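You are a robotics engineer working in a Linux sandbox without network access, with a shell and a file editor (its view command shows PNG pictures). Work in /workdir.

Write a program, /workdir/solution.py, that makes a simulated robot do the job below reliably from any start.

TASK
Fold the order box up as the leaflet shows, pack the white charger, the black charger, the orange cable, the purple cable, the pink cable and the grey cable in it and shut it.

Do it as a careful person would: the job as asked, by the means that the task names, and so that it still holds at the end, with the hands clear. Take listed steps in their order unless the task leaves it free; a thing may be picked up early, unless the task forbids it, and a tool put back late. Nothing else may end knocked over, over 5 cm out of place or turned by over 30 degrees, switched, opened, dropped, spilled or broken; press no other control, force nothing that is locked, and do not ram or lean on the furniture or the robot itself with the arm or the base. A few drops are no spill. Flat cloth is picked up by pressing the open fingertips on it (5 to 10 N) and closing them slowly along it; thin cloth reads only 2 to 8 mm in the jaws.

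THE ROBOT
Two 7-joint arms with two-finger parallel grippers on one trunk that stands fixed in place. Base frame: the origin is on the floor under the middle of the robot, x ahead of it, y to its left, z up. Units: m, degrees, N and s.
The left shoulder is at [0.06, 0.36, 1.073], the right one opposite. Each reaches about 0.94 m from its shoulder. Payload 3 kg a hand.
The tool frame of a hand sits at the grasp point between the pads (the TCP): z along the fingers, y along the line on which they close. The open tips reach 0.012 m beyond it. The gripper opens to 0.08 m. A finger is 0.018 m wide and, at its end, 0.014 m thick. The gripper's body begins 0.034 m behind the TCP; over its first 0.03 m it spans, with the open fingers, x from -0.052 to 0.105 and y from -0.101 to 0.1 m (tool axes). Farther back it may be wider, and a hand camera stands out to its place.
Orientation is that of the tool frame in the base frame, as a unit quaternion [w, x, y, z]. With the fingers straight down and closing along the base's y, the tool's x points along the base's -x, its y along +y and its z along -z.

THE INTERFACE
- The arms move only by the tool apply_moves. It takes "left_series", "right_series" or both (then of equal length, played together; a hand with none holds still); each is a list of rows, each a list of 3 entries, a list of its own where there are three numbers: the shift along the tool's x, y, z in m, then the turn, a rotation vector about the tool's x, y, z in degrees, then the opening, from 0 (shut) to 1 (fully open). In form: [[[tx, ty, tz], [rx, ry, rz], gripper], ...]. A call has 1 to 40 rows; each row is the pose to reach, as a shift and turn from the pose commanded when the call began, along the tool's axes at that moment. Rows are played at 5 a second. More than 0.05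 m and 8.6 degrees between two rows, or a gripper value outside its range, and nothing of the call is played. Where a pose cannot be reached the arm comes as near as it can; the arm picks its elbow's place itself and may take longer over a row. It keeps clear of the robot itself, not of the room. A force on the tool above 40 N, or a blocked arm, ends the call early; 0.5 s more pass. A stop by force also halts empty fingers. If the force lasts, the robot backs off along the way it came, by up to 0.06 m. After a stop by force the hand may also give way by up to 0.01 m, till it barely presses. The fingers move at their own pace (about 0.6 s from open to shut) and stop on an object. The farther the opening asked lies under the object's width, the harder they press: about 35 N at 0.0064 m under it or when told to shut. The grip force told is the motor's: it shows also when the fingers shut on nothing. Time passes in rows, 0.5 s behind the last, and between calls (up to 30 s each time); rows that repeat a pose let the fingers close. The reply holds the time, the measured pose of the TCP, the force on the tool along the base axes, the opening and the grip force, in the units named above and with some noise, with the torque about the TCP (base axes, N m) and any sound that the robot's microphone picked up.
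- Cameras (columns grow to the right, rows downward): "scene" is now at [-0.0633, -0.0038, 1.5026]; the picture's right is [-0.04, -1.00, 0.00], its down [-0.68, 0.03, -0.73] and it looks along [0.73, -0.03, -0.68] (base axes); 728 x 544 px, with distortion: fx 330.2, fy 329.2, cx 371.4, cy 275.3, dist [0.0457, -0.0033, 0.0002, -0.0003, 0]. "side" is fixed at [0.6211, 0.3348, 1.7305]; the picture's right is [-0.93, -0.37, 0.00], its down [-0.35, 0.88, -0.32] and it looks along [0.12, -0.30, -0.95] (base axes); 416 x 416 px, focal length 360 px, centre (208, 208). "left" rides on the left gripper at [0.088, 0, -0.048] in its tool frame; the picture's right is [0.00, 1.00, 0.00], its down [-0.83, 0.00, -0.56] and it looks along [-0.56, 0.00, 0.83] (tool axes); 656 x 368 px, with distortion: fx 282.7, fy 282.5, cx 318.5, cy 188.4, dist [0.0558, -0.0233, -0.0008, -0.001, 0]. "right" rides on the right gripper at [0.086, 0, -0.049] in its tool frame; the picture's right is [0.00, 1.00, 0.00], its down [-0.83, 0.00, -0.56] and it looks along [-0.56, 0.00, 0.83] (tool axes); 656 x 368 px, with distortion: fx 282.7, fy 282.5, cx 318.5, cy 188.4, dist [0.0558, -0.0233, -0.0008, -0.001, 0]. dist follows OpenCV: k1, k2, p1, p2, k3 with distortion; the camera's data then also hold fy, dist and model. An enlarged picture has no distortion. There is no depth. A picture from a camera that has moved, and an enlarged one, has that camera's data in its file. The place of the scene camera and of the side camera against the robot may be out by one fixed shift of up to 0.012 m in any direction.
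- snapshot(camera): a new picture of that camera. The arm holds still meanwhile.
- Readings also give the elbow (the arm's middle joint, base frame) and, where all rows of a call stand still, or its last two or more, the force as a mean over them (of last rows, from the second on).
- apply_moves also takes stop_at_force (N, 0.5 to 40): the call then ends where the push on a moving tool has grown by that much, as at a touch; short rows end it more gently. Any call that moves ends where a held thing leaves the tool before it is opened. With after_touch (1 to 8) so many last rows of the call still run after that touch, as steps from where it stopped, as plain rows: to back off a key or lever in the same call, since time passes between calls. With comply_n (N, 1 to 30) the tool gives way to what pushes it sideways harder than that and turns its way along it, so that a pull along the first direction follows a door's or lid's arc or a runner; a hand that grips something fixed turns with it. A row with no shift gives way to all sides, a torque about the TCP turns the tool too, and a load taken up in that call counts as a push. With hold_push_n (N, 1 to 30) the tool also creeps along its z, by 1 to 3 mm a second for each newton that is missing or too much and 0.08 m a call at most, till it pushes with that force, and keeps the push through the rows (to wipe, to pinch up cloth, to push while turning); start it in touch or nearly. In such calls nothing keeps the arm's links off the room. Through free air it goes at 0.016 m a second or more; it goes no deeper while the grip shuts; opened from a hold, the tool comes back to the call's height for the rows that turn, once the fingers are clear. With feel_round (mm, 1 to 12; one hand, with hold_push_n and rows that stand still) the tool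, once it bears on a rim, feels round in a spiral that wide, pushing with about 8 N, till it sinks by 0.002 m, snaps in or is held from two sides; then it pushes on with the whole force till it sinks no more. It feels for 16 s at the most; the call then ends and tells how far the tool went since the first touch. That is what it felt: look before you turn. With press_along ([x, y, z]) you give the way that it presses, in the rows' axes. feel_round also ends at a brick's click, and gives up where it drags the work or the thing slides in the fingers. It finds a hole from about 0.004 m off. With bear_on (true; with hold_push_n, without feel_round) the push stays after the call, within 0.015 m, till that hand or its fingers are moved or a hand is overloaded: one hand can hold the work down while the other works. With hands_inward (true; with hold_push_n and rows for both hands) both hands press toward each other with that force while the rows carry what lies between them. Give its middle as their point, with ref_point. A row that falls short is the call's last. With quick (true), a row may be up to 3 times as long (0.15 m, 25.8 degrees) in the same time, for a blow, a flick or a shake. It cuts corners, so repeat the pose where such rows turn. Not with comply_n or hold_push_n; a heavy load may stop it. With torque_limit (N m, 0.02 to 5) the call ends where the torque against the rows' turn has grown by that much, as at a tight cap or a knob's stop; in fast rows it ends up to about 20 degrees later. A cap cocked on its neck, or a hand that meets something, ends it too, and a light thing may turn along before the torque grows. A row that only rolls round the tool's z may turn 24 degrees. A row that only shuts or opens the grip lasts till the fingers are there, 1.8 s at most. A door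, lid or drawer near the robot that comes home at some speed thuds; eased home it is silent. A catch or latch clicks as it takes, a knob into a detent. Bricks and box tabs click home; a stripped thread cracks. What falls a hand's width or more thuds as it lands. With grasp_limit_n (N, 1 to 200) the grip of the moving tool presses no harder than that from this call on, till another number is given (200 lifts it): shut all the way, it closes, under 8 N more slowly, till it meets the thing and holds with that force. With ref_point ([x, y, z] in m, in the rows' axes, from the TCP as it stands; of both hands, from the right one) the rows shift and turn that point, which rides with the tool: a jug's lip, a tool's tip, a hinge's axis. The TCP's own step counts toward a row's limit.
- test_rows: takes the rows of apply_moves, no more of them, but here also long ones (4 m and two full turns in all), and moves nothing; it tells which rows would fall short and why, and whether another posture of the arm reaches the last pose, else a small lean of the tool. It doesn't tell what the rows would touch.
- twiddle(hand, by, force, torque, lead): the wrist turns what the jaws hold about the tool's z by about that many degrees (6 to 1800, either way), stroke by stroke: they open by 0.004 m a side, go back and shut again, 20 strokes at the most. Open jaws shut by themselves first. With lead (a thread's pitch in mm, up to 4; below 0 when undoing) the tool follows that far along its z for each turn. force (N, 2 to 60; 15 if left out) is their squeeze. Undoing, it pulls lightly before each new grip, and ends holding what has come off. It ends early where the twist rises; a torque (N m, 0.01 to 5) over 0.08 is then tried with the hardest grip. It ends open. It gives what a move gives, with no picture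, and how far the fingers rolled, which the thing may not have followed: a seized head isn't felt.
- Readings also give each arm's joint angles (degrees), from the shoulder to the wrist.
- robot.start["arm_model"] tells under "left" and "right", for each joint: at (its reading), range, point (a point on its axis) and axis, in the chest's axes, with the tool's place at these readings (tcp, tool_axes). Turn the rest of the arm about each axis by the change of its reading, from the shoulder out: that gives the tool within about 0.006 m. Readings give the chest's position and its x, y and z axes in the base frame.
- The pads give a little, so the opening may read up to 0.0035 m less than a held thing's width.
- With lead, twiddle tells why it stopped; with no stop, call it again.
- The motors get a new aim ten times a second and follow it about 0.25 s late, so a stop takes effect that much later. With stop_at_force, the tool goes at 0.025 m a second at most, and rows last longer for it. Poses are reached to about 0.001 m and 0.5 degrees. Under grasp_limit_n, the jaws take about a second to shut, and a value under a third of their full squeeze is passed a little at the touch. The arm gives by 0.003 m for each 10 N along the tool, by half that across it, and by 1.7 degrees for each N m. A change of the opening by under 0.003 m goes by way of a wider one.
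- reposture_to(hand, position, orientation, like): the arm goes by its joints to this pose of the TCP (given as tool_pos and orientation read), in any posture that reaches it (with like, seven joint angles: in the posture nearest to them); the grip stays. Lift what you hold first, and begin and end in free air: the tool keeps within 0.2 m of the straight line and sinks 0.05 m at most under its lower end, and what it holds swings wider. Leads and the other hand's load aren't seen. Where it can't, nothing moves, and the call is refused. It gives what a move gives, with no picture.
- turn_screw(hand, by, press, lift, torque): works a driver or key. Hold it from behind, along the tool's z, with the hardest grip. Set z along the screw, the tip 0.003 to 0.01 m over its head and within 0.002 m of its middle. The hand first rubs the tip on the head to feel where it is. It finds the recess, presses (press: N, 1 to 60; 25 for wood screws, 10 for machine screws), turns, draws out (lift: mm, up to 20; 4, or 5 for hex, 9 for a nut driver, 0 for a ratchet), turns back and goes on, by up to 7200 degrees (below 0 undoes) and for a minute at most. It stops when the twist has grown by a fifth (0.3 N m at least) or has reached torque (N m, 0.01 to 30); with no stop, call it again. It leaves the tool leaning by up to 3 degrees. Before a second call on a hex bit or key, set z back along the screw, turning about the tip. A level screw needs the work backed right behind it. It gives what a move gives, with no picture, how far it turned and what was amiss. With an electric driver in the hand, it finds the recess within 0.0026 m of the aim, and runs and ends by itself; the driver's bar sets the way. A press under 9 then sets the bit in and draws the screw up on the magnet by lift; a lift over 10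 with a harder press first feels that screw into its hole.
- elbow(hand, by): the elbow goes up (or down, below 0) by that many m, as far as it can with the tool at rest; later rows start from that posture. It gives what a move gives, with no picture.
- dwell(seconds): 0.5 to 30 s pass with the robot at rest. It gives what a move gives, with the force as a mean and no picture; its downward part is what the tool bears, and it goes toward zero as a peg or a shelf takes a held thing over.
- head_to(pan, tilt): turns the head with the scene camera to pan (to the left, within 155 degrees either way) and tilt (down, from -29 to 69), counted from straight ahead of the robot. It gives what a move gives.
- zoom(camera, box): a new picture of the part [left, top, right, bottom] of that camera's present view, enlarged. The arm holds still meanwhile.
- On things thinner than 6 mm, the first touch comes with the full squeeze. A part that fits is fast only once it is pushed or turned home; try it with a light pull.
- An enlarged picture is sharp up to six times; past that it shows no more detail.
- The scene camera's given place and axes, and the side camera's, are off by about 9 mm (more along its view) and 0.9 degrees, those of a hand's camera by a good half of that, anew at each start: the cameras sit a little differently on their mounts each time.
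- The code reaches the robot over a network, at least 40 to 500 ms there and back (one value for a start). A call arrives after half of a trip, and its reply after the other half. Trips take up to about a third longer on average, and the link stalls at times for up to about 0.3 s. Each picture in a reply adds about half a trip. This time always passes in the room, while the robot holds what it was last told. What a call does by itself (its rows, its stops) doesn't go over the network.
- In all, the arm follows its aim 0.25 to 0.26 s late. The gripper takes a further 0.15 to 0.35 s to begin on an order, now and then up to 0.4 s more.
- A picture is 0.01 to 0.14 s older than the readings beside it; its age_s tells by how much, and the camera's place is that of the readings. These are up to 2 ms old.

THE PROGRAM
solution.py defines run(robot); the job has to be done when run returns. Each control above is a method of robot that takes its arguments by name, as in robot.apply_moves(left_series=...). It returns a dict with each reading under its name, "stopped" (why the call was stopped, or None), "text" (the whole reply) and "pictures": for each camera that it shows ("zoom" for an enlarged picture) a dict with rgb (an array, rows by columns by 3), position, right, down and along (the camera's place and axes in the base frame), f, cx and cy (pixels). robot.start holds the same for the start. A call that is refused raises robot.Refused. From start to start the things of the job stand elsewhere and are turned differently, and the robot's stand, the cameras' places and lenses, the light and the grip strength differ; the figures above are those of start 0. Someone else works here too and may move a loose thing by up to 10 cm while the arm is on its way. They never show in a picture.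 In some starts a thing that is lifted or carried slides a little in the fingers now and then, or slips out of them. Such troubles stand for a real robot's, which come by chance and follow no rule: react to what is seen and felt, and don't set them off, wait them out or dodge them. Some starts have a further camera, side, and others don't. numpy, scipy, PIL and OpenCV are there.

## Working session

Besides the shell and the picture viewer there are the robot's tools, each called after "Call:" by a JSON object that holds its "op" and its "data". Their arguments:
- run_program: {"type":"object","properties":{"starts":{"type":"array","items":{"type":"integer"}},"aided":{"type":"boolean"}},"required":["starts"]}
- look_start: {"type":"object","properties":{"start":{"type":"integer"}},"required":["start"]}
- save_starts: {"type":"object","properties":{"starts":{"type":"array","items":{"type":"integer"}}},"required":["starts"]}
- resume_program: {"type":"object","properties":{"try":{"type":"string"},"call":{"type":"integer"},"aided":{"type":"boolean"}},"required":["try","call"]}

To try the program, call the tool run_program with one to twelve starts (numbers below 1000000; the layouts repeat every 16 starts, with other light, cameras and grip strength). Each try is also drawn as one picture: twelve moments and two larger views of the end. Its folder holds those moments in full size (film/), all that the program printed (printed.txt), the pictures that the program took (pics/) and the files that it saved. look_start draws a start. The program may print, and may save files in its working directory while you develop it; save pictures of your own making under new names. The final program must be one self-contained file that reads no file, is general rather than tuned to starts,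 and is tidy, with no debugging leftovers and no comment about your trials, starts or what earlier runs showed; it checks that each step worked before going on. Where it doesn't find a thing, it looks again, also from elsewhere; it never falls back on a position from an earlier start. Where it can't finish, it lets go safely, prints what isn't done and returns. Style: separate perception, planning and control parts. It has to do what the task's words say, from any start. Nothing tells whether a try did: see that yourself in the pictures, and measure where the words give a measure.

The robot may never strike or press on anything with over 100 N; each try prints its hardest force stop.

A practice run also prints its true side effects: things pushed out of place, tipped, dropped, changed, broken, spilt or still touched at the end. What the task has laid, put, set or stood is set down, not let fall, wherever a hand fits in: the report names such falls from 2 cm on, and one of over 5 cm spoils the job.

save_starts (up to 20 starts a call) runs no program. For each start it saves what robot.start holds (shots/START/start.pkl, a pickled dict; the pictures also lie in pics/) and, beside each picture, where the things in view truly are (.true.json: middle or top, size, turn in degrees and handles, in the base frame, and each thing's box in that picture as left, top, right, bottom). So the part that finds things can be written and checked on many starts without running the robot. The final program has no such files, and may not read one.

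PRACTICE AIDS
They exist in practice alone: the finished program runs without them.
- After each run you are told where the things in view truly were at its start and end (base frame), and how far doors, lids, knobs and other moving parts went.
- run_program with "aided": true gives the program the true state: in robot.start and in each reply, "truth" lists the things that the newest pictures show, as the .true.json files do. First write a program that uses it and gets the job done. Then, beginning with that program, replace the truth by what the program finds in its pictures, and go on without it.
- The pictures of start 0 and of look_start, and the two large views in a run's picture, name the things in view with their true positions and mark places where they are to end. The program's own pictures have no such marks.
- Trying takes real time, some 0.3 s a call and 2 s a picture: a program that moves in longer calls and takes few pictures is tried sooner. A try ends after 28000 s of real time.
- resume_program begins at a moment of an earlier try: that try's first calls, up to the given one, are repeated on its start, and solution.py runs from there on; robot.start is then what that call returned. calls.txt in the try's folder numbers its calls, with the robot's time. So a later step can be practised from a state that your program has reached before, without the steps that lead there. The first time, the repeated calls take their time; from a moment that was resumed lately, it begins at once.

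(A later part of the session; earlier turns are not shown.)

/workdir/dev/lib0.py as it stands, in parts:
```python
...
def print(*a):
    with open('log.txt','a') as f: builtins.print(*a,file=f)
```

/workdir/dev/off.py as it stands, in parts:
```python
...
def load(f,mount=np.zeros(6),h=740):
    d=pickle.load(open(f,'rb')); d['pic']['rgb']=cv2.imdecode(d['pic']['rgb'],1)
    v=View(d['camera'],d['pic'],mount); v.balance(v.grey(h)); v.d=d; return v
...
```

```bash
cd /workdir && cat dev/lib1.py; for i in 5 6 7 8 9 10 11 12 13 14; do echo "#### e$i"; cat dev/e$i.py; done; cat dev/off.py
```

```text
W=[(None,None,None)]
TIP=12.2; HW=8.6; TH=13.3
def T(b,x,y,z,yaw=0,gap=0,ax=0,ay=0,off=(0,0)):
    """finger-tip point (offset in box axes before tilt) at x,y,z; ax, ay: tilt about box x, y"""
    R=rx(ax)@ry(ay); p=np.array([x,y,z])+R@np.array([-off[0],-off[1],TIP])
    return (b.B(*p),b.B.R@R@rz(yaw)@R0,gap/80)
def ang(b,n): return b.T[[k for k,v in SH.items() if v==n][0]]['now']
def fine(b):
    t={x['name'].replace('order box ',''):x for x in b.last['truth']}
    c=t['order box']; ys=[]
    for n,s in(('left side',180),('right side',0),('front wall',-90),('back wall',90)):
        if n in t:
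            d=np.array(t[n]['pivot'])-c['centre']; ys.append((np.degrees(np.arctan2(d[1],d[0]))-s+180)%360-180)
    b.B=Frame(c['centre'],np.mean(ys+[c['yaw']]*2)); return b.B
def hold(b,h,x,y,yaw=0,gap=80,ax=0,ay=0,depth=10,z=3,off=(0,0)):
    k=dict(yaw=yaw,gap=gap,ax=ax,ay=ay,off=off)
    b.move(**{h:[T(b,x,y,z+15,**k)]+W},step=0.02)
    b.move(**{h:[T(b,x,y,z,**k),T(b,x-0.3*depth,y+(0.15 if h=='left' else -0.15)*depth,z-depth,**k)]+W*3},step=0.004); rep(b,'hold')
def look(b,cam='side',size=0.42,at=(0,60,30)):
    p=b.r.start['pictures'].get(cam) if cam in b.r.start['pictures'] else None
    if p is None or cam!='side':
        if not hasattr(b,'cams'): b.cams={}
        if cam not in b.cams: b.cams[cam]=b.snap(cam)['pictures'][cam]
        p=b.cams[cam]
    d=b.B(*at)-p['position']; z=d@p['along']; u=p['f']*(d@p['right'])/z+p['cx']; v=p['f']*(d@p['down'])/z+p['cy']; s=p['f']*size/z/2
    H,Wd=p['rgb'].shape[:2]
    return b.zoom(cam,[max(0,u-s),max(0,v-s*H/Wd),min(Wd,u+s),min(H,v+s*H/Wd)])
def test(b,left=None,right=None):
    args={}
    for h,w in(('left',left),('right',right)):
        if w:
            p0,Rc=b.cmd[h]
            args[h+'_series']=[[(Rc.T@(p-p0)).tolist(),np.degrees(Ro.from_matrix(Rc.T@R).as_rotvec()).tolist(),float(g)] for p,R,g in w]
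    return b.r.test_rows(**args)
def pair(b,pts,y=0,gap=80,wait=0,dy=0,ax=0):
    L=[T(b,x,y+dy,z,yaw=-180,gap=gap,ay=-t,ax=-ax,off=(-HW,0)) for x,z,t in pts]+W*wait
    R=[T(b,-x,y-dy,z,yaw=0,gap=gap,ay=t,ax=ax,off=(HW,0)) for x,z,t in pts]+W*wait
    return dict(left=L,right=R)
def drag(b,c,yaw,n=5):
    for k in range(n):
        B=fine(b); G=Frame(c,yaw)
        if np.linalg.norm(B.o-G.o)<0.008 and abs(B.yaw-yaw)<3: break
        hold(b,'left',0,40,depth=9)
        b.B=G
        b.move(left=[T(b,-2.7,41.3,-6,gap=80)],step=0.008,ang=2.5); rep(b,'drag')
        b.move(left=[T(b,0,40,15,gap=80)],step=0.008)
    fine(b)
def ear(b,h,sx,sy,yaw0,top=145,r=38,z=25,gap=14):
    def P(a,z=z,g=gap):
        u=np.array([-sx*sind(a),sy*cosd(a)]); n=np.array([sx*cosd(a),sy*sind(a)])
        p=np.array([sx*94,sy*83.3])+r*u-n*(gap/2-1.5)*min(1,max(a,0)/20)
        return T(b,p[0],p[1],z,yaw=yaw0+sx*sy*a,gap=g)
    b.move(**{h:[P(0,75,40),W[0]]})
    b.move(**{h:[P(0,z,40),P(0)]},step=0.015); rep(b,'ear0')
    b.move(**{h:[P(a) for a in np.linspace(8,90,11)]},ang=8.4); rep(b,'ear90')
    b.move(**{h:[P(a) for a in np.linspace(97,top,8)]+W*2},ang=8.4); rep(b,'eartop')
    b.move(**{h:[P(a) for a in np.linspace(top-7,84,8)]+[P(84,z,30),P(84,75,30)]},ang=8.4); rep(b,'earrel')
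def fwlift(b):
    P=lambda y,z,t=0: T(b,0,y,z,gap=0,ax=t,off=(0,TH))
    b.move(right=[P(-195,-0.7,-5),W[0],P(-187,-0.7,-5)]+W*3,step=0.003); rep(b,'pre')
    arc=lambda a,r,t: P(-86.5-r*cosd(a),r*sind(a)-0.7,t)
    b.move(right=[arc(3,100.5,-3),arc(6,100.5,0),arc(9,100.5,5)]+W*3); rep(b,'9')
    b.move(right=[arc(12,100.3,12),arc(15,100,20),arc(18,99.5,27)]+W*3); rep(b,'18')
    b.move(right=[arc(22,98,32),arc(26,96,35),arc(30,93,35)]+W*3); rep(b,'30')
    b.move(right=[arc(35,88,35),arc(40,83,35),arc(45,78,35)]+W*3); rep(b,'45')
def front(b,snap=False):
    g=40
    P=lambda y,z,t=0,g=g: T(b,0,y,z,gap=g,ax=t,off=(0,g/2+TH))
    def C(th,be,rho,t,g=g,n=1.5):
        ga=th+be
        return P(-86.5-50*cosd(th)-rho*cosd(ga)-n*sind(ga),1.5+50*sind(th)+rho*sind(ga)-n*cosd(ga),t,g)
    b.move(right=[P(-195,-0.7,-5),W[0],P(-187,-0.7,-5)]+W*3,step=0.003); rep(b,'pre')
    b.move(right=[C(0,be,50,-4,n=2) for be in (5,10,15,20,25,30)]+W*3); rep(b,'b30')
    b.move(right=[C(0,38,49,0),C(0,46,47,3),C(0,54,44,6),C(0,62,41,9),C(0,70,38,12),C(0,80,37,15)]+W*3); rep(b,'b80')
    for t0 in (0,30,60):
        b.move(right=[C(th,80-th/9,37,15) for th in np.linspace(t0+6,t0+30,5)]+W*3); rep(b,f'th{t0+30}')
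        if snap: b.snap('right')
    def Q(yL,yT,z,t):
        gap=(yL-yT)/cosd(t)
        return T(b,0,yL,z,gap=gap,ax=t,off=(0,gap/2))
    for q in ((-52,-94,62,15),(-48,-90,53,15),(-51,-89,39,15),(-61,-89,27,10),(-71,-89,23,5),(-78,-88,21,0)):
        r=b.move(right=[Q(*q)]+W*4,step=0.004); rep(b,f'q{q}')
        if snap: b.snap('right')
    b.move(right=[(None,None,0)]+W*4); rep(b,'pinch')
    b.move(right=[(None,None,0.4)]+W*4); rep(b,'open')
def ear2(b,h,sx,sy,yaw,gaps=(16,),z=28,r=40):
    def P(xa,y,xb,z=z):
        return T(b,sx*(xa+xb)/2,sy*y,z,yaw=yaw,gap=xb-xa)
    b.move(**{h:[P(125,83.3+r,150,75),W[0]]})
    b.move(**{h:[P(125,83.3+r,150)]},step=0.015)
    pts=[P(105,83.3+r,135),P(85,83.3+r*0.95,125),P(68,83.3+r*0.72,112),P(58,83.3+10,104),P(60,83.3-12,98),P(68,83.3-28,94)]
    b.move(**{h:pts+W*2},step=0.008); rep(b,'hook')
    for g in gaps:
        b.move(**{h:[P(93-g,83.3-36,93)]+W*5},step=0.008); rep(b,f'g{g}')
        b.move(**{h:[P(66,83.3-26,96),P(56,83.3-10,102),P(56,83.3+22,106)]+W*2},step=0.008); rep(b,'rel')
        if g!=gaps[-1]: b.move(**{h:pts[-2:]},step=0.008)
    b.move(**{h:[P(56,83.3+22,106,75)]})
def ear3(b,h,sx,sy,yaw,gaps=(16,),z=16,r=40):
    def P(xa,y,xb,z=z):
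        return T(b,sx*(xa+xb)/2,sy*y,z,yaw=yaw,gap=xb-xa)
    def A(a,z=z,out=0,gap=46):
        u=np.array([-sx*sind(a),sy*cosd(a)]); n=np.array([sx*cosd(a),sy*sind(a)])
        p=np.array([sx*93,sy*83.3])+(r-6.6-gap/2)*u+n*(HW+1.5+out)
        return T(b,p[0],p[1],z,yaw=yaw+sx*sy*(a-90),gap=gap,ay=-out/4*(sx>0))
    b.move(**{h:[A(15,70,32),W[0]]})
    b.move(**{h:[A(15,z,32)]},step=0.015)
    b.move(**{h:[A(20,z,6)]+[A(a) for a in np.linspace(28,90,9)]+W*2},step=0.008,ang=8.4); rep(b,'e90')
    pts=[P(60,83.3-8,100),P(68,83.3-26,95)]
    b.move(**{h:pts+W*2},step=0.008); rep(b,'hook')
    for g in gaps:
        b.move(**{h:[P(93-g,83.3-36,93)]+W*5},step=0.008); rep(b,f'g{g}')
        b.move(**{h:[P(66,83.3-26,96),P(56,83.3-10,102),P(56,83.3+22,106)]+W*2},step=0.008); rep(b,'rel')
        if g!=gaps[-1]: b.move(**{h:pts},step=0.008)
    b.move(**{h:[P(56,83.3+22,106,70)]})
def front2(b,snap=False):
    P=lambda y,z,t=0,g=0: T(b,0,y,z,gap=g,ax=t,off=(0,g/2+TH))
    b.move(right=[P(-195,-0.7,-5),W[0],P(-188,-0.7,-5)]+W*3,step=0.003); rep(b,'pre')
    arc=lambda a,r,t,g=0: P(-86.5-r*cosd(a),r*sind(a)-0.7,t,g)
    b.move(right=[arc(3,101.5,-3),arc(6,101.5,0),arc(9,101.5,5)]+W*3); rep(b,'9')
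    b.move(right=[arc(12,101.3,12),arc(15,101,20),arc(18,100.5,25)]+W*3); rep(b,'18')
    b.move(right=[arc(22,99.5,30),arc(26,98,32),arc(30,95,33)]+W*3); rep(b,'30')
    b.move(right=[arc(35,90,35),arc(40,86,35),arc(45,82,35)]+W*3); rep(b,'45')
    b.move(right=[arc(a,82,35) for a in range(50,61,5)]+W*3); rep(b,'60')
    b.move(right=[arc(a,82+(a-60)/4,35-(a-60)*2/3,(a-60)*1.5) for a in range(65,91,5)]+W*3); rep(b,'90')
    def Q(yL,yT,z,t):
        gap=(yL-yT)/cosd(t)
        return T(b,0,yL,z,gap=gap,ax=t,off=(0,gap/2))
    for q in ((-90,-135,86,15),(-76,-122,79,15),(-60,-106,68,15),(-50,-94,55,15),(-51,-89,39,15),(-61,-89,27,10),(-71,-89,23,5),(-78,-88,21,0)):
        r=b.move(right=[Q(*q)]+W*4,step=0.004); rep(b,f'q{q}')
        if snap: b.snap('right')
    b.move(right=[(None,None,0)]+W*4); rep(b,'pinch')
    b.move(right=[(None,None,0.4)]+W*4); rep(b,'open')
def G(b,tip,a,cam,gap):
    a=np.array(a,float); a/=np.linalg.norm(a); x=np.array(cam,float); x=x-a*(a@x); x/=np.linalg.norm(x)
    return (b.B(*(np.array(tip)-a*TIP)),b.B.R@np.stack([x,np.cross(a,x),a],1),gap/80)
def U(a): return np.array([0,cosd(a),sind(a)])
def N(a): return np.array([0,-sind(a),cosd(a)])
X=np.array([1.,0,0])
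def lidpt(bw,lid,l,n=0): return np.array([0,86.5,1.5])+50*U(bw)+l*U(bw+lid)+n*N(bw+lid)
def flappose(b,bw,lid,fl,gap,out=0):
    t=bw+lid+fl; a=-X*cosd(35)-U(t)*sind(35)
    return G(b,lidpt(bw,lid,163.5)+21*U(t)+58*X-a*out,a,U(t),gap)
def wingpose(b,sx,bw,lid,w,gap,out=0,l=100):
    d=sx*X*cosd(w)+N(bw+lid)*sind(w)
    return G(b,lidpt(bw,lid,l)+sx*87*X+d*(22+out),-d,U(bw+lid),gap)
def clamppose(b,sx,bw,lid,x,l=118,n=25):
    return G(b,lidpt(bw,lid,l,n)+sx*x*X,-sx*X,U(bw+lid-80),0)
def lidang(b):
    t={x['name'].replace('order box ',''):x for x in b.last['truth']}
    if 'lid' not in t:
        print('no lid',t.get('back wall',{}).get('now'),b.B.inv(t['lid flap']['pivot']) if 'lid flap' in t else None); return 45,0
    p=b.B.inv(t['lid']['pivot']); bw=np.degrees(np.arctan2(p[2]-1.5,p[1]-86.5))
    if 'back wall' in t: bw=t['back wall']['now']
    print('bw,lid',bw,t['lid']['now']); return bw,t['lid']['now']
#### e5
def run(robot):
    b=Bot(robot); fine(b)
    b.move(left=[T(b,0,30,100,gap=80)],right=[([0.5,-0.25,0.95],R0,0)])
    b.snap('left')
    drag(b,[0.635,0.06],25)
    b.move(left=[T(b,80,40,80,yaw=-90,gap=80),T(b,150,20,50,yaw=-180,gap=80)],right=[T(b,-200,-150,100),T(b,-170,0,60)]); rep(b)
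    look(b)
    k=dict(y=20)
    b.move(**pair(b,[(148,15,6)],wait=1,**k),step=0.02)
    b.move(**pair(b,[(148,-0.7,6)],wait=2,**k),step=0.004); rep(b,'down')
    for x in (142,140,138):
        b.move(**pair(b,[(x,-0.7,6)],wait=3,**k),step=0.002); rep(b,f'in{x}')
    b.move(**pair(b,[(138,15,6)],wait=3,**k),step=0.005); rep(b,'up')
    for x in (136,134,132,130):
        r=b.move(**pair(b,[(x,15+(138-x),6)],wait=3,**k),step=0.002); rep(b,f'in{x}')
        if r['stopped']: return
    look(b)
    for a in (45,60,75,90,100,110,120,128):
        r=b.move(**pair(b,[(91.5+45*cosd(a),45*sind(a),0)],wait=3,**k),step=0.004); rep(b,f'a{a}')
        if r['stopped']: break
    look(b)
    b.move(**pair(b,[(125,45,0)],wait=3,**k),step=0.01); rep(b,'rel')
    for t in (0,-10,-20,-30):
      for dy in (0,20,35):
        print(t,dy,test(b,**pair(b,[(x,40,t) for x in range(130,30,-10)],dy=dy))['text'][:150])
#### e6
def run(robot):
    b=Bot(robot); fine(b)
    b.snap('left');b.snap('right')
    k=dict(y=0,dy=35)
    def arc(a,r=40):
        if a<=90: return (91.5+50*cosd(a)+1.5*sind(a),min(40,45*sind(a)),-10)
        return (91.5+r*cosd(a)+1.5*sind(a),1.5+r*sind(a)-1.5*cosd(a),-10-min(a-90,40)*0.5)
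    def J(): print('   J',b.last['left_joint angles'],b.last['right_joint angles'])
    b.move(**pair(b,[(127,36,-10)],wait=3,**k),step=0.005); rep(b,'st');J()
    for top,dw in ((95,30),(95,0),(95,0),(120,0),(135,0),(150,0),(165,0),(178,0),(178,20)):
        r=b.move(**pair(b,[arc(a) for a in np.linspace(70,top,6)],wait=3,**k),step=0.008); rep(b,f'a{top}');J()
        if dw: b.note(robot.dwell(seconds=dw)); b.note(robot.dwell(seconds=2)); rep(b,'dwell')
        if top>160: look(b)
        r=b.move(**pair(b,[arc(a) for a in np.linspace(top,58,6)],wait=3,**k),step=0.008); rep(b,f'rel')
#### e7
def run(robot):
    b=Bot(robot); fine(b)
    b.snap('left');b.snap('right')
    b.move(**pair(b,[(130,80,0)],dy=35))
    b.move(left=[T(b,0,190,70,yaw=-90,gap=70,ax=-10)],right=[T(b,-130,-120,80,gap=40)]); fine(b); rep(b)
    hold(b,'left',0,190,yaw=-90,depth=6,gap=70,ax=-10,off=(0,HW))
    ear3(b,'right',-1,-1,90,(10,))
    ear3(b,'right',1,-1,90,(10,))
    b.move(left=[T(b,0,190,75,yaw=-90,gap=80)],right=[T(b,0,-165,75,yaw=90,gap=70,ax=10)]); fine(b); rep(b)
    hold(b,'right',0,-165,yaw=90,depth=5,gap=70,ax=10,off=(0,-HW))
    ear3(b,'left',-1,1,-90,(10,))
    ear3(b,'left',1,1,-90,(10,))
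    Y=78
    b.move(left=[T(b,0,Y,70,yaw=-90),T(b,0,Y,25,yaw=-90)],right=[T(b,0,-170,30,yaw=90),T(b,0,-210,15)]); b.snap('left');b.snap('right'); fine(b); rep(b,'over')
    b.move(left=[T(b,-0.5,Y+4,6,yaw=-90),T(b,-1,Y-4,1,yaw=-90),T(b,-2,Y-3,-7,yaw=-90)]+W*3,step=0.003); rep(b,f'z')
    front2(b,True)
    b.move(right=[T(b,0,-83,70,gap=32),T(b,0,-150,100,gap=32)],left=[T(b,0,Y,30,yaw=-90),T(b,0,Y,100,yaw=-90)]); rep(b,'end')
    b.snap('left');b.snap('right')
#### e8
def run(robot):
    b=Bot(robot); fine(b)
    b.move(**pair(b,[(125,80,-10)],dy=35)); b.snap('left');b.snap('right')
    b.move(**pair(b,[(125,38,-10),(92,38,-10),(92,38,-10),(92,38,-10),(110,38,-10),(125,80,0)],dy=35),step=0.01); rep(b,'st')
    Y=82
    b.move(left=[T(b,0,Y,100,yaw=-90),T(b,0,Y,25,yaw=-90)],right=[T(b,0,-230,80,gap=40),T(b,0,-230,15,gap=40)]); b.snap('left');b.snap('right'); fine(b); rep(b,'over')
    b.move(left=[T(b,-0.5,Y,3,yaw=-90),T(b,-2,Y-3,-7,yaw=-90)]+W*3,step=0.004); rep(b,f'z')
    front(b,True)
    b.move(right=[T(b,0,-83,70,gap=32),T(b,0,-150,100,gap=32)],left=[T(b,0,Y,30,yaw=-90),T(b,0,Y,100,yaw=-90)]); rep(b,'end')
    b.snap('left');b.snap('right')
#### e9
def run(robot):
    b=Bot(robot); fine(b); b.snap('right')
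    g=30
    P=lambda y,z,t=0,g=g: T(b,0,y,z,gap=g,ax=t,off=(0,g/2+TH))
    def C(th,be,rho,t,g=g,n=1.5):
        ga=th+be
        return P(-86.5-50*cosd(th)-rho*cosd(ga)-n*sind(ga),1.5+50*sind(th)+rho*sind(ga)-n*cosd(ga),t,g)
    b.move(right=[P(-195,70,0),P(-195,12,0),W[0]]); rep(b,'low')
    b.move(right=[P(-180,12,0),P(-165,24,5),C(0,75,35,12)]+W*3,step=0.006); rep(b,'b75')
    for t0 in (0,15,30,45,60,75):
        b.move(right=[C(th,75-th/18,35,15,30+th/6) for th in np.linspace(t0+5,t0+15,3)]+W*3); rep(b,f'th{t0+15}')
        if t0%30: b.snap('right')
    def Q(yL,yT,z,t):
        gap=(yL-yT)/cosd(t)
        return T(b,0,yL,z,gap=gap,ax=t,off=(0,gap/2))
    for q in ((-52,-94,62,15),(-48,-90,53,15),(-51,-89,39,15),(-61,-89,27,10),(-71,-89,23,5),(-78,-88,21,0)):
        r=b.move(right=[Q(*q)]+W*4,step=0.004); rep(b,f'q{q}')
        b.snap('right')
    b.move(right=[(None,None,0)]+W*4); rep(b,'pinch')
    b.move(right=[(None,None,0.4)]+W*4); rep(b,'open')
    b.move(right=[T(b,0,-83,70,gap=32),T(b,0,-150,100,gap=32)]+W*2,left=[T(b,0,75,40,yaw=-90),T(b,0,75,110,yaw=-90)]+W*2); rep(b,'end')
    b.snap('left');b.snap('right')
#### e10
def run(robot):
    b=Bot(robot); b.snap('right'); fine(b); rep(b,'s')
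    def Q(yL,yT,z,t,x=0):
        gap=(yL-yT)/cosd(t)
        return T(b,x,yL,z,gap=gap,ax=t,off=(0,gap/2))
    b.move(left=[T(b,0,75,70,yaw=-90),T(b,0,130,70,yaw=-90,gap=80,ax=-25)])
    b.move(right=[Q(-67,-89,27,0),Q(-65,-89,18,0)]+W*4,step=0.004); rep(b,'open')
    r=b.move(right=[T(b,0,-82,18,gap=0)]+W*5,step=0.004); rep(b,f'p')
    b.move(right=[(None,None,0)]+W*4,grasp_limit_n=9); rep(b,'light'); print(b.last['right_grip_force'])
    for z in (14,10,6,2,-2,-5):
        b.move(right=[T(b,0,-82,z,gap=0)]+W*3,step=0.004); rep(b,f'z{z}')
    look(b,'left',0.22,(0,-80,20))
    b.move(right=[(None,None,0.3)]+W*4); rep(b,'open')
    b.move(right=[T(b,0,-82,18,gap=24)]+W*3,step=0.004); rep(b,f'up')
    look(b,'left',0.22,(0,-80,20))
#### e11
def run(robot):
    b=Bot(robot); b.snap('right'); fine(b); rep(b,'s')
    b.move(left=[T(b,0,130,200,yaw=-90,gap=80,ax=-25)],right=[T(b,-40,-83,22,ay=-15,gap=24)])
    b.move(right=[T(b,-40,-83,22,ay=-15,gap=0)]+W*3,grasp_limit_n=200)
    C=np.array([0.64,0.05]); Y=70
    old=b.B; b.B=Frame(C,Y)
    p,R,g=flappose(b,0,0,0,50,50)
    b.repo('left',p+[0,0,0.12],R,like=[-30,40,20,145,91,76,-100]); print(b.last['left_joint angles'])
    pts=[]
    for u in np.linspace(0.1,1,10):
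        b.B=Frame(old.o[:2]*(1-u)+C*u,old.yaw*(1-u)+Y*u); pts.append(T(b,-40,-83,23,ay=-15,gap=0))
    b.move(right=pts+W*2,ang=4); b.snap('scene'); rep(b,'moved'); fine(b)
    b.move(left=[flappose(b,0,0,0,50,50),flappose(b,0,0,0,50)]+W); b.snap('left'); rep(b,'at flap'); print(b.last['left_joint angles'])
    b.move(left=[flappose(b,0,0,0,0)]+W*3); rep(b,'pinched')
    b.move(left=[flappose(b,a,a/30,0,0) for a in range(5,91,5)]+W*3); b.snap('scene'); rep(b,'bw90');print(b.last['left_joint angles']); lidang(b)
    b.move(left=[flappose(b,a,3,0,0) for a in range(85,49,-5)]+[flappose(b,50,3,a,0) for a in range(7,120,7)]+W*3); b.snap('scene'); rep(b,'fl119');print(b.last['left_joint angles']); lidang(b)
    b.move(left=[flappose(b,48,1,a,0) for a in range(112,60,-7)]+[flappose(b,48,1,63,24)]+W*3+[flappose(b,48,1,63,24,110)]); b.snap('scene'); rep(b,'rel')
    b.move(right=[T(b,-40,-83,23,ay=-15,gap=30)]+W*3+[T(b,-40,-83,90,ay=-15,gap=30),T(b,-200,-20,160,gap=60)]); b.snap('side'); b.snap('scene'); rep(b,'free')
    fine(b); bw,lid=lidang(b)
    P=lambda sx,*a: wingpose(b,sx,bw,lid,*a)
    b.repo('right',*P(-1,0,60,70)[:2],like=[-4,31,8,139,92,85,-32]); print(b.last['right_joint angles'])
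    b.move(left=[(b.B(230,230,180),None,None),P(1,0,60,70)]); print(b.last['left_joint angles'])
    b.snap('left');b.snap('right')
    b.move(left=[P(1,0,60,70),P(1,0,60),P(1,0,0)]+W*4,right=[P(-1,0,60,70),P(-1,0,60),P(-1,0,0)]+W*4); b.snap('scene'); rep(b,'wings')
    for h,sx in(('left',1),('right',-1)):
        b.move(**{h:[P(sx,w,0) for w in range(7,106,7)]+W*2}); b.snap('scene'); rep(b,'w105'); print(b.last[h+'_joint angles'])
        b.move(**{h:[P(sx,w,0) for w in range(98,55,-7)]+[P(sx,56,24)]+W*3+[P(sx,56,24,50),P(sx,30,24,70),P(sx,0,0,70)]}); rep(b,'rel')
    b.snap('scene'); rep(b,'end'); lidang(b)
#### e12
def H(p,z,yaw,gap,tilt=0):
    R=rz(yaw)@ry(-tilt)@R0
    return (np.array([p[0],p[1],0.74+z/1000])-R[:,2]*TIP/1000,R,gap/80)
def run(robot):
    b=Bot(robot); b.snap('scene'); fine(b); rep(b,'s')
    items={'white':((0.91,-0.201),-64),'black':((0.62,-0.296),-2),'orange':((0.661,-0.453),-118),'purple':((0.867,-0.306),-79),'pink':((0.776,-0.293),168),'grey':((0.639,-0.378),163)}
    slots={'white':(0,-36),'black':(0,42),'orange':(-48,-36),'purple':(48,-36),'pink':(-48,42),'grey':(48,42)}
    b.move(right=[(b.cmd['right'][0]+[0,-0.05,0.15],None,None)])
    b.repo('right',*H((0.6,-0.2),150,0,60)[:2])
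    def pick(p,yaw,tilt=0,gap=55):
        b.move(right=[H(p,90,yaw,gap,tilt)],step=0.045,ang=8.4); b.snap('right')
        b.move(right=[H(p,20,yaw,gap,tilt),H(p,5,yaw,gap,tilt),W[0],H(p,5,yaw,0,tilt)]+W*2+[H(p,90,yaw,0,tilt)]); print('gap',b.last['right_finger_gap'],b.last['right_force'])
    for n,(p,yaw) in items.items():
        yaw=(yaw+90)%180-90
        if n in('white','purple'):
            y2=yaw+90; t=20 if n=='white' else 8
            pick(p,y2,t,80); p=(0.74,-0.17); yaw=-40
            b.move(right=[H(p,90,50,0,t),H(p,15,50,0,t),H(p,5.5,50,0,t),W[0],H(p,5.5,50,80,t)]+W*2+[H(p,90,50,80,t)])
        pick(p,yaw)
        x,y=slots[n]; g=b.last['right_finger_gap']*1000+6; k=dict(yaw=-90,ay=-np.sign(x)*5)
        b.move(right=[T(b,x,y,90,**k),T(b,x,y,25,**k),T(b,x,y,10,**k)]+W*3); rep(b,n)
        b.move(right=[T(b,x,y,10,gap=g,**k)]+W*2+[T(b,x*0.9,y,90,gap=g,**k)]); b.snap('right'); rep(b,n)
        print({k[:3]:(np.round(b.B.inv(t['centre'])).tolist(),t['yaw']) for k,t in b.T.items() if 'cable' in k or 'charger' in k})
#### e13
def run(robot):
    b=Bot(robot); b.snap('scene'); fine(b); rep(b,'s')
    bw,lid=28.7,4.4
    b.move(right=[T(b,-150,40,200,yaw=-90)],left=[(b.B(190,220,130),None,0)])
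    def CP(sx,bw,lid,x,dy=0,n=22):
        p,R,g=clamppose(b,sx,bw,lid,x,n=n); return p+b.B.R[:,1]*dy/1000,R,g
    def PP(L,w=3): return dict(left=[CP(1,*a) for a in L]+W*w,right=[CP(-1,*a) for a in L]+W*w)
    b.repo('right',*clamppose(b,-1,bw,lid,190)[:2],like=[0,33,19,154,126,85,-120]); print(b.last['right_joint angles'])
    b.move(**PP([(bw,lid,170),(bw,lid,125,0,14)]),ang=8)
    b.move(**PP([(bw,lid,103,0,14),(bw,lid,88,0,22),(bw,lid,83)]),step=0.005); b.snap('scene'); rep(b,'clamp')
    b.move(**PP([(a,lid+(a-30)/10,83,-(a-30)/6) for a in range(35,91,5)])); b.snap('side'); rep(b,'up'); lidang(b)
    for a0 in (10,20,30,40):
        b.move(**PP([(90,a,83,-10-(a-10)*0.7) for a in (a0+3,a0+6,a0+10)])); b.snap('side'); rep(b,f'{a0+10}'); lidang(b); b.snap('left')
    b.move(**PP([(90,a,83,-40) for a in range(53,69,3)])); b.snap('side'); rep(b,'68'); lidang(b); b.snap('left')
    b.move(**PP([(90,68,95,-40),(90,68,130,-40)]),step=0.01); b.snap('side'); rep(b,'rel'); lidang(b); b.snap('left')
#### e14
def run(robot):
    b=Bot(robot); b.snap('side'); fine(b); rep(b,'s')
    def L(phi,dy=0,dz=0):
        zB=53+71*np.tan(np.radians(phi))+dz
        return T(b,0,88+dy,zB-33.8,yaw=-180,gap=80,ax=-25,off=(0,40))
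    def R(y,z): return T(b,-25,y,z,yaw=90,ax=8,ay=-28,off=(-TH,HW))
    b.move(left=[(b.B(170,40,250),None,1)],right=[(b.B(-170,0,250),None,0)])
    b.repo('left',*L(23,10,170)[:2]); print(b.last['left_joint angles'])
    b.repo('right',b.B(-180,-120,250),R(0,0)[1]); print(b.last['right_joint angles'])
    b.snap('side');rep(b,'repo');b.move(left=[L(23,6,80),L(23,6,10)],right=[R(-125,130),R(-118,72)])
    b.move(left=[L(20.5,2)]+W*3,step=0.004); b.snap('right'); rep(b,'hold')
    hy,hz=86.5-163.5*cosd(20.5),51.5+163.5*sind(20.5)
    for a0 in (35,50,65):
        b.move(right=[R(hy-42*cosd(a)+1,hz-42*sind(a)-11) for a in (a0+5,a0+10,a0+15)]+W*3,step=0.004); b.snap('right'); rep(b,f'a{a0+15}')
    for ph in (17,14,10):
        b.move(left=[L(ph,0,-1)]+W*3,step=0.004); b.snap('right'); rep(b,f'phi{ph}')
    b.move(right=[R(-110,62),R(-130,100)]); b.snap('right'); rep(b,'out')
    for dz in (3,-3,-8):
        b.move(left=[L(0,-1,dz)]+W*3,step=0.004); b.snap('right'); rep(b,f'dz{dz}')
    b.move(left=[L(0,5,10),L(0,30,100)]); b.snap('right'); rep(b,'free')
    robot.dwell(seconds=10); b.snap('right'); rep(b,'later'); b.snap('left'); rep(b,'later')
import glob,pickle,time,sys
for f in sorted(glob.glob('/workdir/src/*.py')): exec(compile(open(f).read(),f,'exec'))
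np.set_printoptions(precision=2,suppress=True,linewidth=220)
def load(f,mount=np.zeros(6),h=740):
    d=pickle.load(open(f,'rb')); d['pic']['rgb']=cv2.imdecode(d['pic']['rgb'],1)
    v=View(d['camera'],d['pic'],mount); v.balance(v.grey(h)); v.d=d; return v
def tframe(d,n='order box'):
    t=d['truth'][n]; return Frame(t['centre'][0]*1000,t['centre'][1]*1000,740,t['yaw'])
def draw(v,box,reach=3):
    im=np.clip(v.colour*190,0,255).astype(np.uint8)[:,:,::-1].copy()
    cs,_=cv2.findContours(v.card.astype(np.uint8),cv2.RETR_LIST,cv2.CHAIN_APPROX_NONE); cv2.drawContours(im,cs,-1,(255,128,0),1)
    for o in face_outlines(v,box): cv2.polylines(im,[np.round(v.project(o)*8).astype(np.int32)],True,(0,0,255),1,cv2.LINE_AA,3)
    for e in Rim(v,box,reach).edge: cv2.circle(im,tuple(int(x) for x in np.round(e)),1,(0,255,0),-1)
    return im
def mont(ims,cols,out='/tmp/a.png',scale=1):
    W=max(i.shape[1] for i in ims); rows=[]
    for k in range(0,len(ims),cols):
        H=max(i.shape[0] for i in ims[k:k+cols]); r=np.zeros((H,W*cols,3),np.uint8)
        for j,i in enumerate(ims[k:k+cols]): r[:i.shape[0],j*W:j*W+i.shape[1]]=i if i.ndim==3 else i[...,None]
        rows.append(r)
    cv2.imwrite(out,cv2.resize(np.vstack(rows),None,fx=scale,fy=scale,interpolation=cv2.INTER_AREA))
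```

View /workdir/start0/pics/000_scene.png

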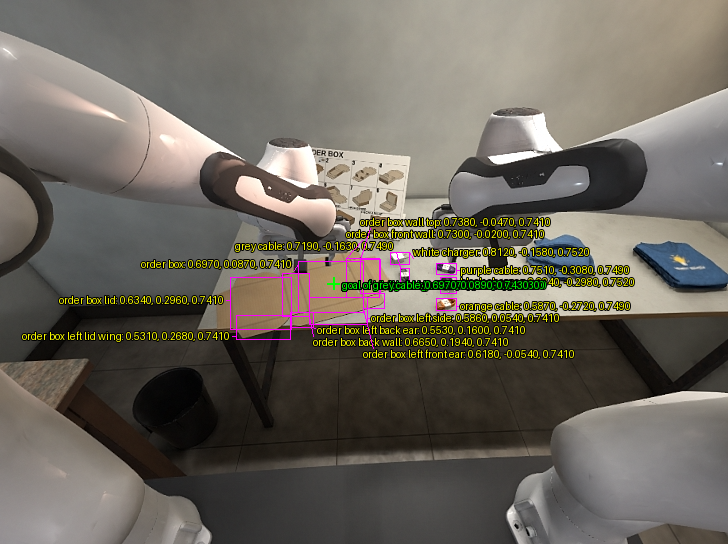

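```bash
cd /workdir && ls runs | tail -12; dev/lg 14 | tail -22; dev/lg 2 | tail -14
```

```text
044_start14
044_start15
044_start8
044_start9
045_start0
045_start2
046_start2
046_start6
047_start1
047_start10
047_start14
047_start9
83 t187 slide_blank:1497 B632,45,18 |right
 FIT l+r q0.98 [631. 46.3 740. ] 17.9 err [-0.6 1.6] -0.1 
84 t192 raise_sides:1502 B632,45,18 | l:155,22,92 F1,0,0 g79.6 r:-156,22,94 F0,-1,0 g79.8
85 t192 raise_sides:1504 B632,45,18 |left
86 t192 raise_sides:1504 B632,45,18 |right
 FIT l+r q0.92 [632.4 44.7 740. ] 18.1 err [0.3 -0.4] 0.1 
87 t194 raise_sides:1505 B632,45,18 | l:157,20,24 F0,0,1 g79.6 r:-155,19,24 F-1,0,1 g79.8
88 t196 raise_sides:1506 B632,45,18 | l:157,21,13 F-1,1,2 g79.6 r:-155,20,12 F1,0,1 g79.8
89 t205 raise_sides:1507 B634,47,18 LS=69 RS=74 | l:116,19,56 F2,-1,0 g79.7 r:-120,19,56 F-2,1,0 g79.8
90 t208 raise_sides:1507 B634,46,18 LS=39 RS=42 | l:157,20,56 F0,0,0 g79.6 r:-160,19,58 F1,0,0 g79.8
91 t216 raise_sides:1508 B626,46,20 LS=142 RS=135 LFE=-15 | l:83,31,32 F5,1,3 g79.5 r:-66,-34,40 F-4,0,6 g79.8
 !! ['stopped in row 34 (right hand): the force on the tool passed its limit at 46 N ']
CRASH ~~~~^^^^^^^
 File "solution.py",line 1660,in run
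 step()
 ~~~~^^
 File "solution.py",line 1508,in raise_sides
 arms.move(step=9,**crease_sides(self.frame,167))
 ~~~~~~~~~^^^^^^^^^^^^^^^^^^^^^^^^^^^^^^^^^^^^^^^^^
 File "solution.py",line 1214,in move
 raise Stopped(reply["stopped"])
<run_path>.Stopped: stopped in row 34 (right hand): the force on the tool passed its limit at 46 N 
 FIT l+r q0.96 [724.8 11.4 740.1] 8.1 err [-0.4 -1.6] 0.1 
47 t107 slide_blank:1464 B725,13,8 | l:-51,354,24 F-1,0,0 g0 r:-112,-157,25 F1,-1,0 g0
48 t109 slide_blank:1465 B726,11,8 | l:-51,349,13 F1,6,3 g0 r:-113,-151,13 F-1,-5,1 g0
49 t114 slide_blank:1467 B630,45,18 | l:-53,350,13 F1,6,0 g0 r:-113,-150,13 F1,-7,5 g0
50 t115 slide_blank:1469 B629,46,18 | l:-52,356,14 F0,0,1 g0 r:-113,-156,13 F-1,0,0 g0
 !! ['stopped in row 3 (right hand): the force on the tool passed its limit at 40 N ']
CRASH ()
 ~~~~^^
 File "solution.py",line 1469,in slide_blank
 arms.move(step=25,settle=1,**together([at_ends(goal,z,10) for z in (0,0,110)]))
 ~~~~~~~~~^^^^^^^^^^^^^^^^^^^^^^^^^^^^^^^^^^^^^^^^^^^^^^^^^^^^^^^^^^^^^^^^^^^^^^^^^^^^
 File "solution.py",line 1196,in move
 raise Stopped(reply["stopped"])
<run_path>.Stopped: stopped in row 3 (right hand): the force on the tool passed its limit at 40 N 
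```

```bash
cd /workdir && ls runs | head -8; ls runs/001*/pics | head; ls pics; dev/lg 1 | tail -16 | head -9; dev/lg 10 | tail -16 | head -9; grep -h "passed its limit" runs/*/log.txt runs/*/printed.txt 2>/dev/null | sed -E 's/.*(stopped in row [0-9]+ \([a-z]+ hand\)).*limit at ([0-9]+ N).*/\1 \2/' | sed -E 's/row [0-9]+//' | sort | uniq -c | sort -rn | head -20
```

```text
002_start0
003_start0
004_start0
005_start2
006_start2
007_start2
008_start2
009_start2
a.png
b.png
sides.png
84 t195 set_down:1417 B670,148,2 | r:-2,-541,18 F0,0,0 g47.4
85 t197 set_down:1419 B670,148,2 | r:-1,-540,87 F0,1,1 g47.4
86 t202 slide_blank:1486 B670,148,2 | l:-56,357,124 F0,0,0 g0 r:-110,-160,124 F0,0,0 g0.3
87 t202 slide_blank:1487 B670,148,2 |left
88 t202 slide_blank:1487 B670,148,2 |right
 FIT l+r q0.97 [669.9 149.7 740.1] 2.5 err [0. 1.7] 0.5 
89 t204 slide_blank:1489 B670,148,2 | l:-52,356,26 F-1,0,0 g0 r:-112,-157,26 F-1,0,0 g0.3
90 t206 slide_blank:1490 B670,148,2 | l:-53,352,13 F-1,0,0 g0 r:-110,-154,13 F0,1,1 g0.3
 !! ['stopped in row 9 (right hand): the force on the tool passed its limit at 40 N ']
42 t94 set_down:1417 B681,-45,0 | r:80,-315,18 F0,0,0 g47.7
43 t96 set_down:1419 B681,-45,0 | r:59,-327,84 F1,0,-1 g47.7
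44 t99 slide_blank:1486 B681,-45,0 | l:-53,356,122 F1,-1,0 g0 r:-111,-158,124 F0,0,0 g0
45 t99 slide_blank:1487 B681,-45,0 |left
46 t99 slide_blank:1487 B681,-45,0 |right
 FIT l+r q0.63 [680.4 -45.5 740.1] 0.3 err [-0.6 -0.5] 0.3 
47 t101 slide_blank:1489 B681,-45,0 | l:-53,355,24 F0,-1,-1 g0 r:-111,-160,26 F0,0,0 g0
48 t104 slide_blank:1490 B681,-46,0 | l:-52,349,13 F0,5,1 g0 r:-111,-151,13 F0,-6,3 g0
49 t109 slide_blank:1492 B634,34,16 | l:-51,349,13 F0,2,2 g0 r:-111,-150,14 F-1,-1,1 g0
     18 stopped in  (right hand) 40 N
      8 stopped in  (left hand) 40 N
      4 stopped in  (right hand) 46 N
      1 stopped in  (right hand) 53 N
      1 stopped in  (right hand) 51 N
      1 stopped in  (right hand) 47 N
      1 stopped in  (right hand) 42 Nls: cannot access 'runs/001*/pics': No such file or directory
```

```bash
cd /workdir && ls runs/002_start0/pics | head -20; ls runs/047_start9 | head -50 | tr '\n' ' '; sed -n 1,6p runs/047_start9/calls.txt | cut -c1-150; dev/lg 9 | tail -24 | head -16
```

```text
000_left.json
000_left.png
000_right.json
000_right.png
000_scene.json
000_scene.png
000_side.json
000_side.png
003_scene.json
003_scene.png
004_zoom.json
004_zoom.png
005_zoom.json
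005_zoom.png
006_zoom.json
006_zoom.png
007_zoom.json
007_zoom.png
008_zoom.json
008_zoom.png
cal.pk calls.txt film film.png fit004.pk fit021.pk fit022.pk log.txt pics printed.txt solution.py v002_scene.pkl v004_scene.pkl v006_left.pkl v008_left.pkl v010_left.pkl v016_right.pkl v018_right.pkl v020_right.pkl v022_scene.pkl v023_scene.pkl v025_right.pkl v035_right.pkl v045_right.pkl v055_right.pkl v065_right.pkl v075_right.pkl 1 1.3 s head_to
2 1.9 s snapshot
3 6.7 s apply_moves
4 7.2 s zoom
5 11.6 s apply_moves
6 12.0 s snapshot
66 t168 pick:1404 B695,227,-22 | r:221,-256,50 F1,-1,0 g68.2
67 t170 pick:1405 B695,227,-22 | r:221,-257,17 F0,0,0 g68.2
68 t173 pick:1407 B695,227,-22 | r:221,-257,17 F0,0,0 g33.5
69 t175 pick:1408 B695,227,-22 | r:221,-256,49 F0,-1,0 g33.5
70 t178 put_aside:1427 B695,227,-22 | r:229,-519,49 F0,0,-1 g33.5
71 t181 set_down:1416 B695,227,-22 | r:230,-519,17 F-1,1,1 g33.5
72 t184 set_down:1417 B695,227,-22 | r:229,-519,16 F0,0,1 g48.7
73 t186 set_down:1419 B695,227,-22 | r:230,-518,86 F0,0,0 g48.7
74 t190 pick:1396 B695,227,-22 | r:167,-204,163 F0,0,0 g79.9
75 t190 pick:1397 B695,227,-22 |right
 ITEMS ora:0.81[2. 0.]2
76 t198 pick:1404 B695,227,-22 | r:225,-153,50 F0,1,-1 g79.9
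77 t201 pick:1405 B695,227,-22 | r:226,-153,25 F0,1,-1 g79.9
 !! ["stopped in row 8 (right hand): the force on the tool changed by as much as was asked; the commanded pose now lies on the row's line,as far along as the tool got"]
CRASH ker.make_room(folding_place(place.table)),folder.slide_blank,
 ~~~~~~~~~~~~~~~~^^^^^^^^^^^^^^^^^^^^^^^^^^^^
```

View /workdir/runs/002_start0/pics/004_zoom.png

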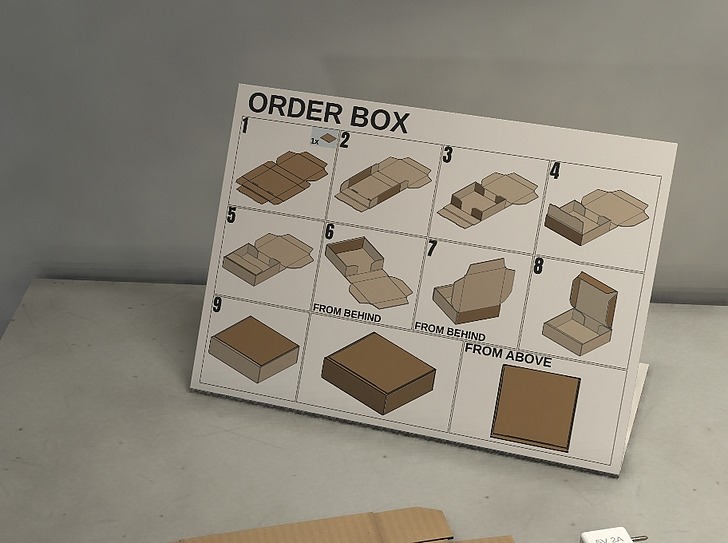

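```bash
cd /workdir && ls runs/047_start9/film; cat runs/047_start9/printed.txt | head; python3 - <<'E'
import pickle,glob
for f in sorted(glob.glob('runs/047_start9/v0[5-7]*')):
    d=pickle.load(open(f,'rb')); print(f[-14:],d['truth']['orange cable']['centre'],d['truth']['orange cable']['yaw'],'orange cable' in d['fresh'])
E
```

```text
00_0s.png
01_7s.png
02_29s.png
03_42s.png
04_67s.png
05_79s.png
06_97s.png
07_112s.png
08_135s.png
09_153s.png
10_183s.png
11_201s.png
CRASH the fingers met something above the orange cable
v055_right.pkl [0.852, 0.0, 0.749] 84.0 True
v065_right.pkl [0.852, 0.0, 0.749] 84.0 True
v075_right.pkl [0.852, 0.0, 0.749] 84.0 True
```

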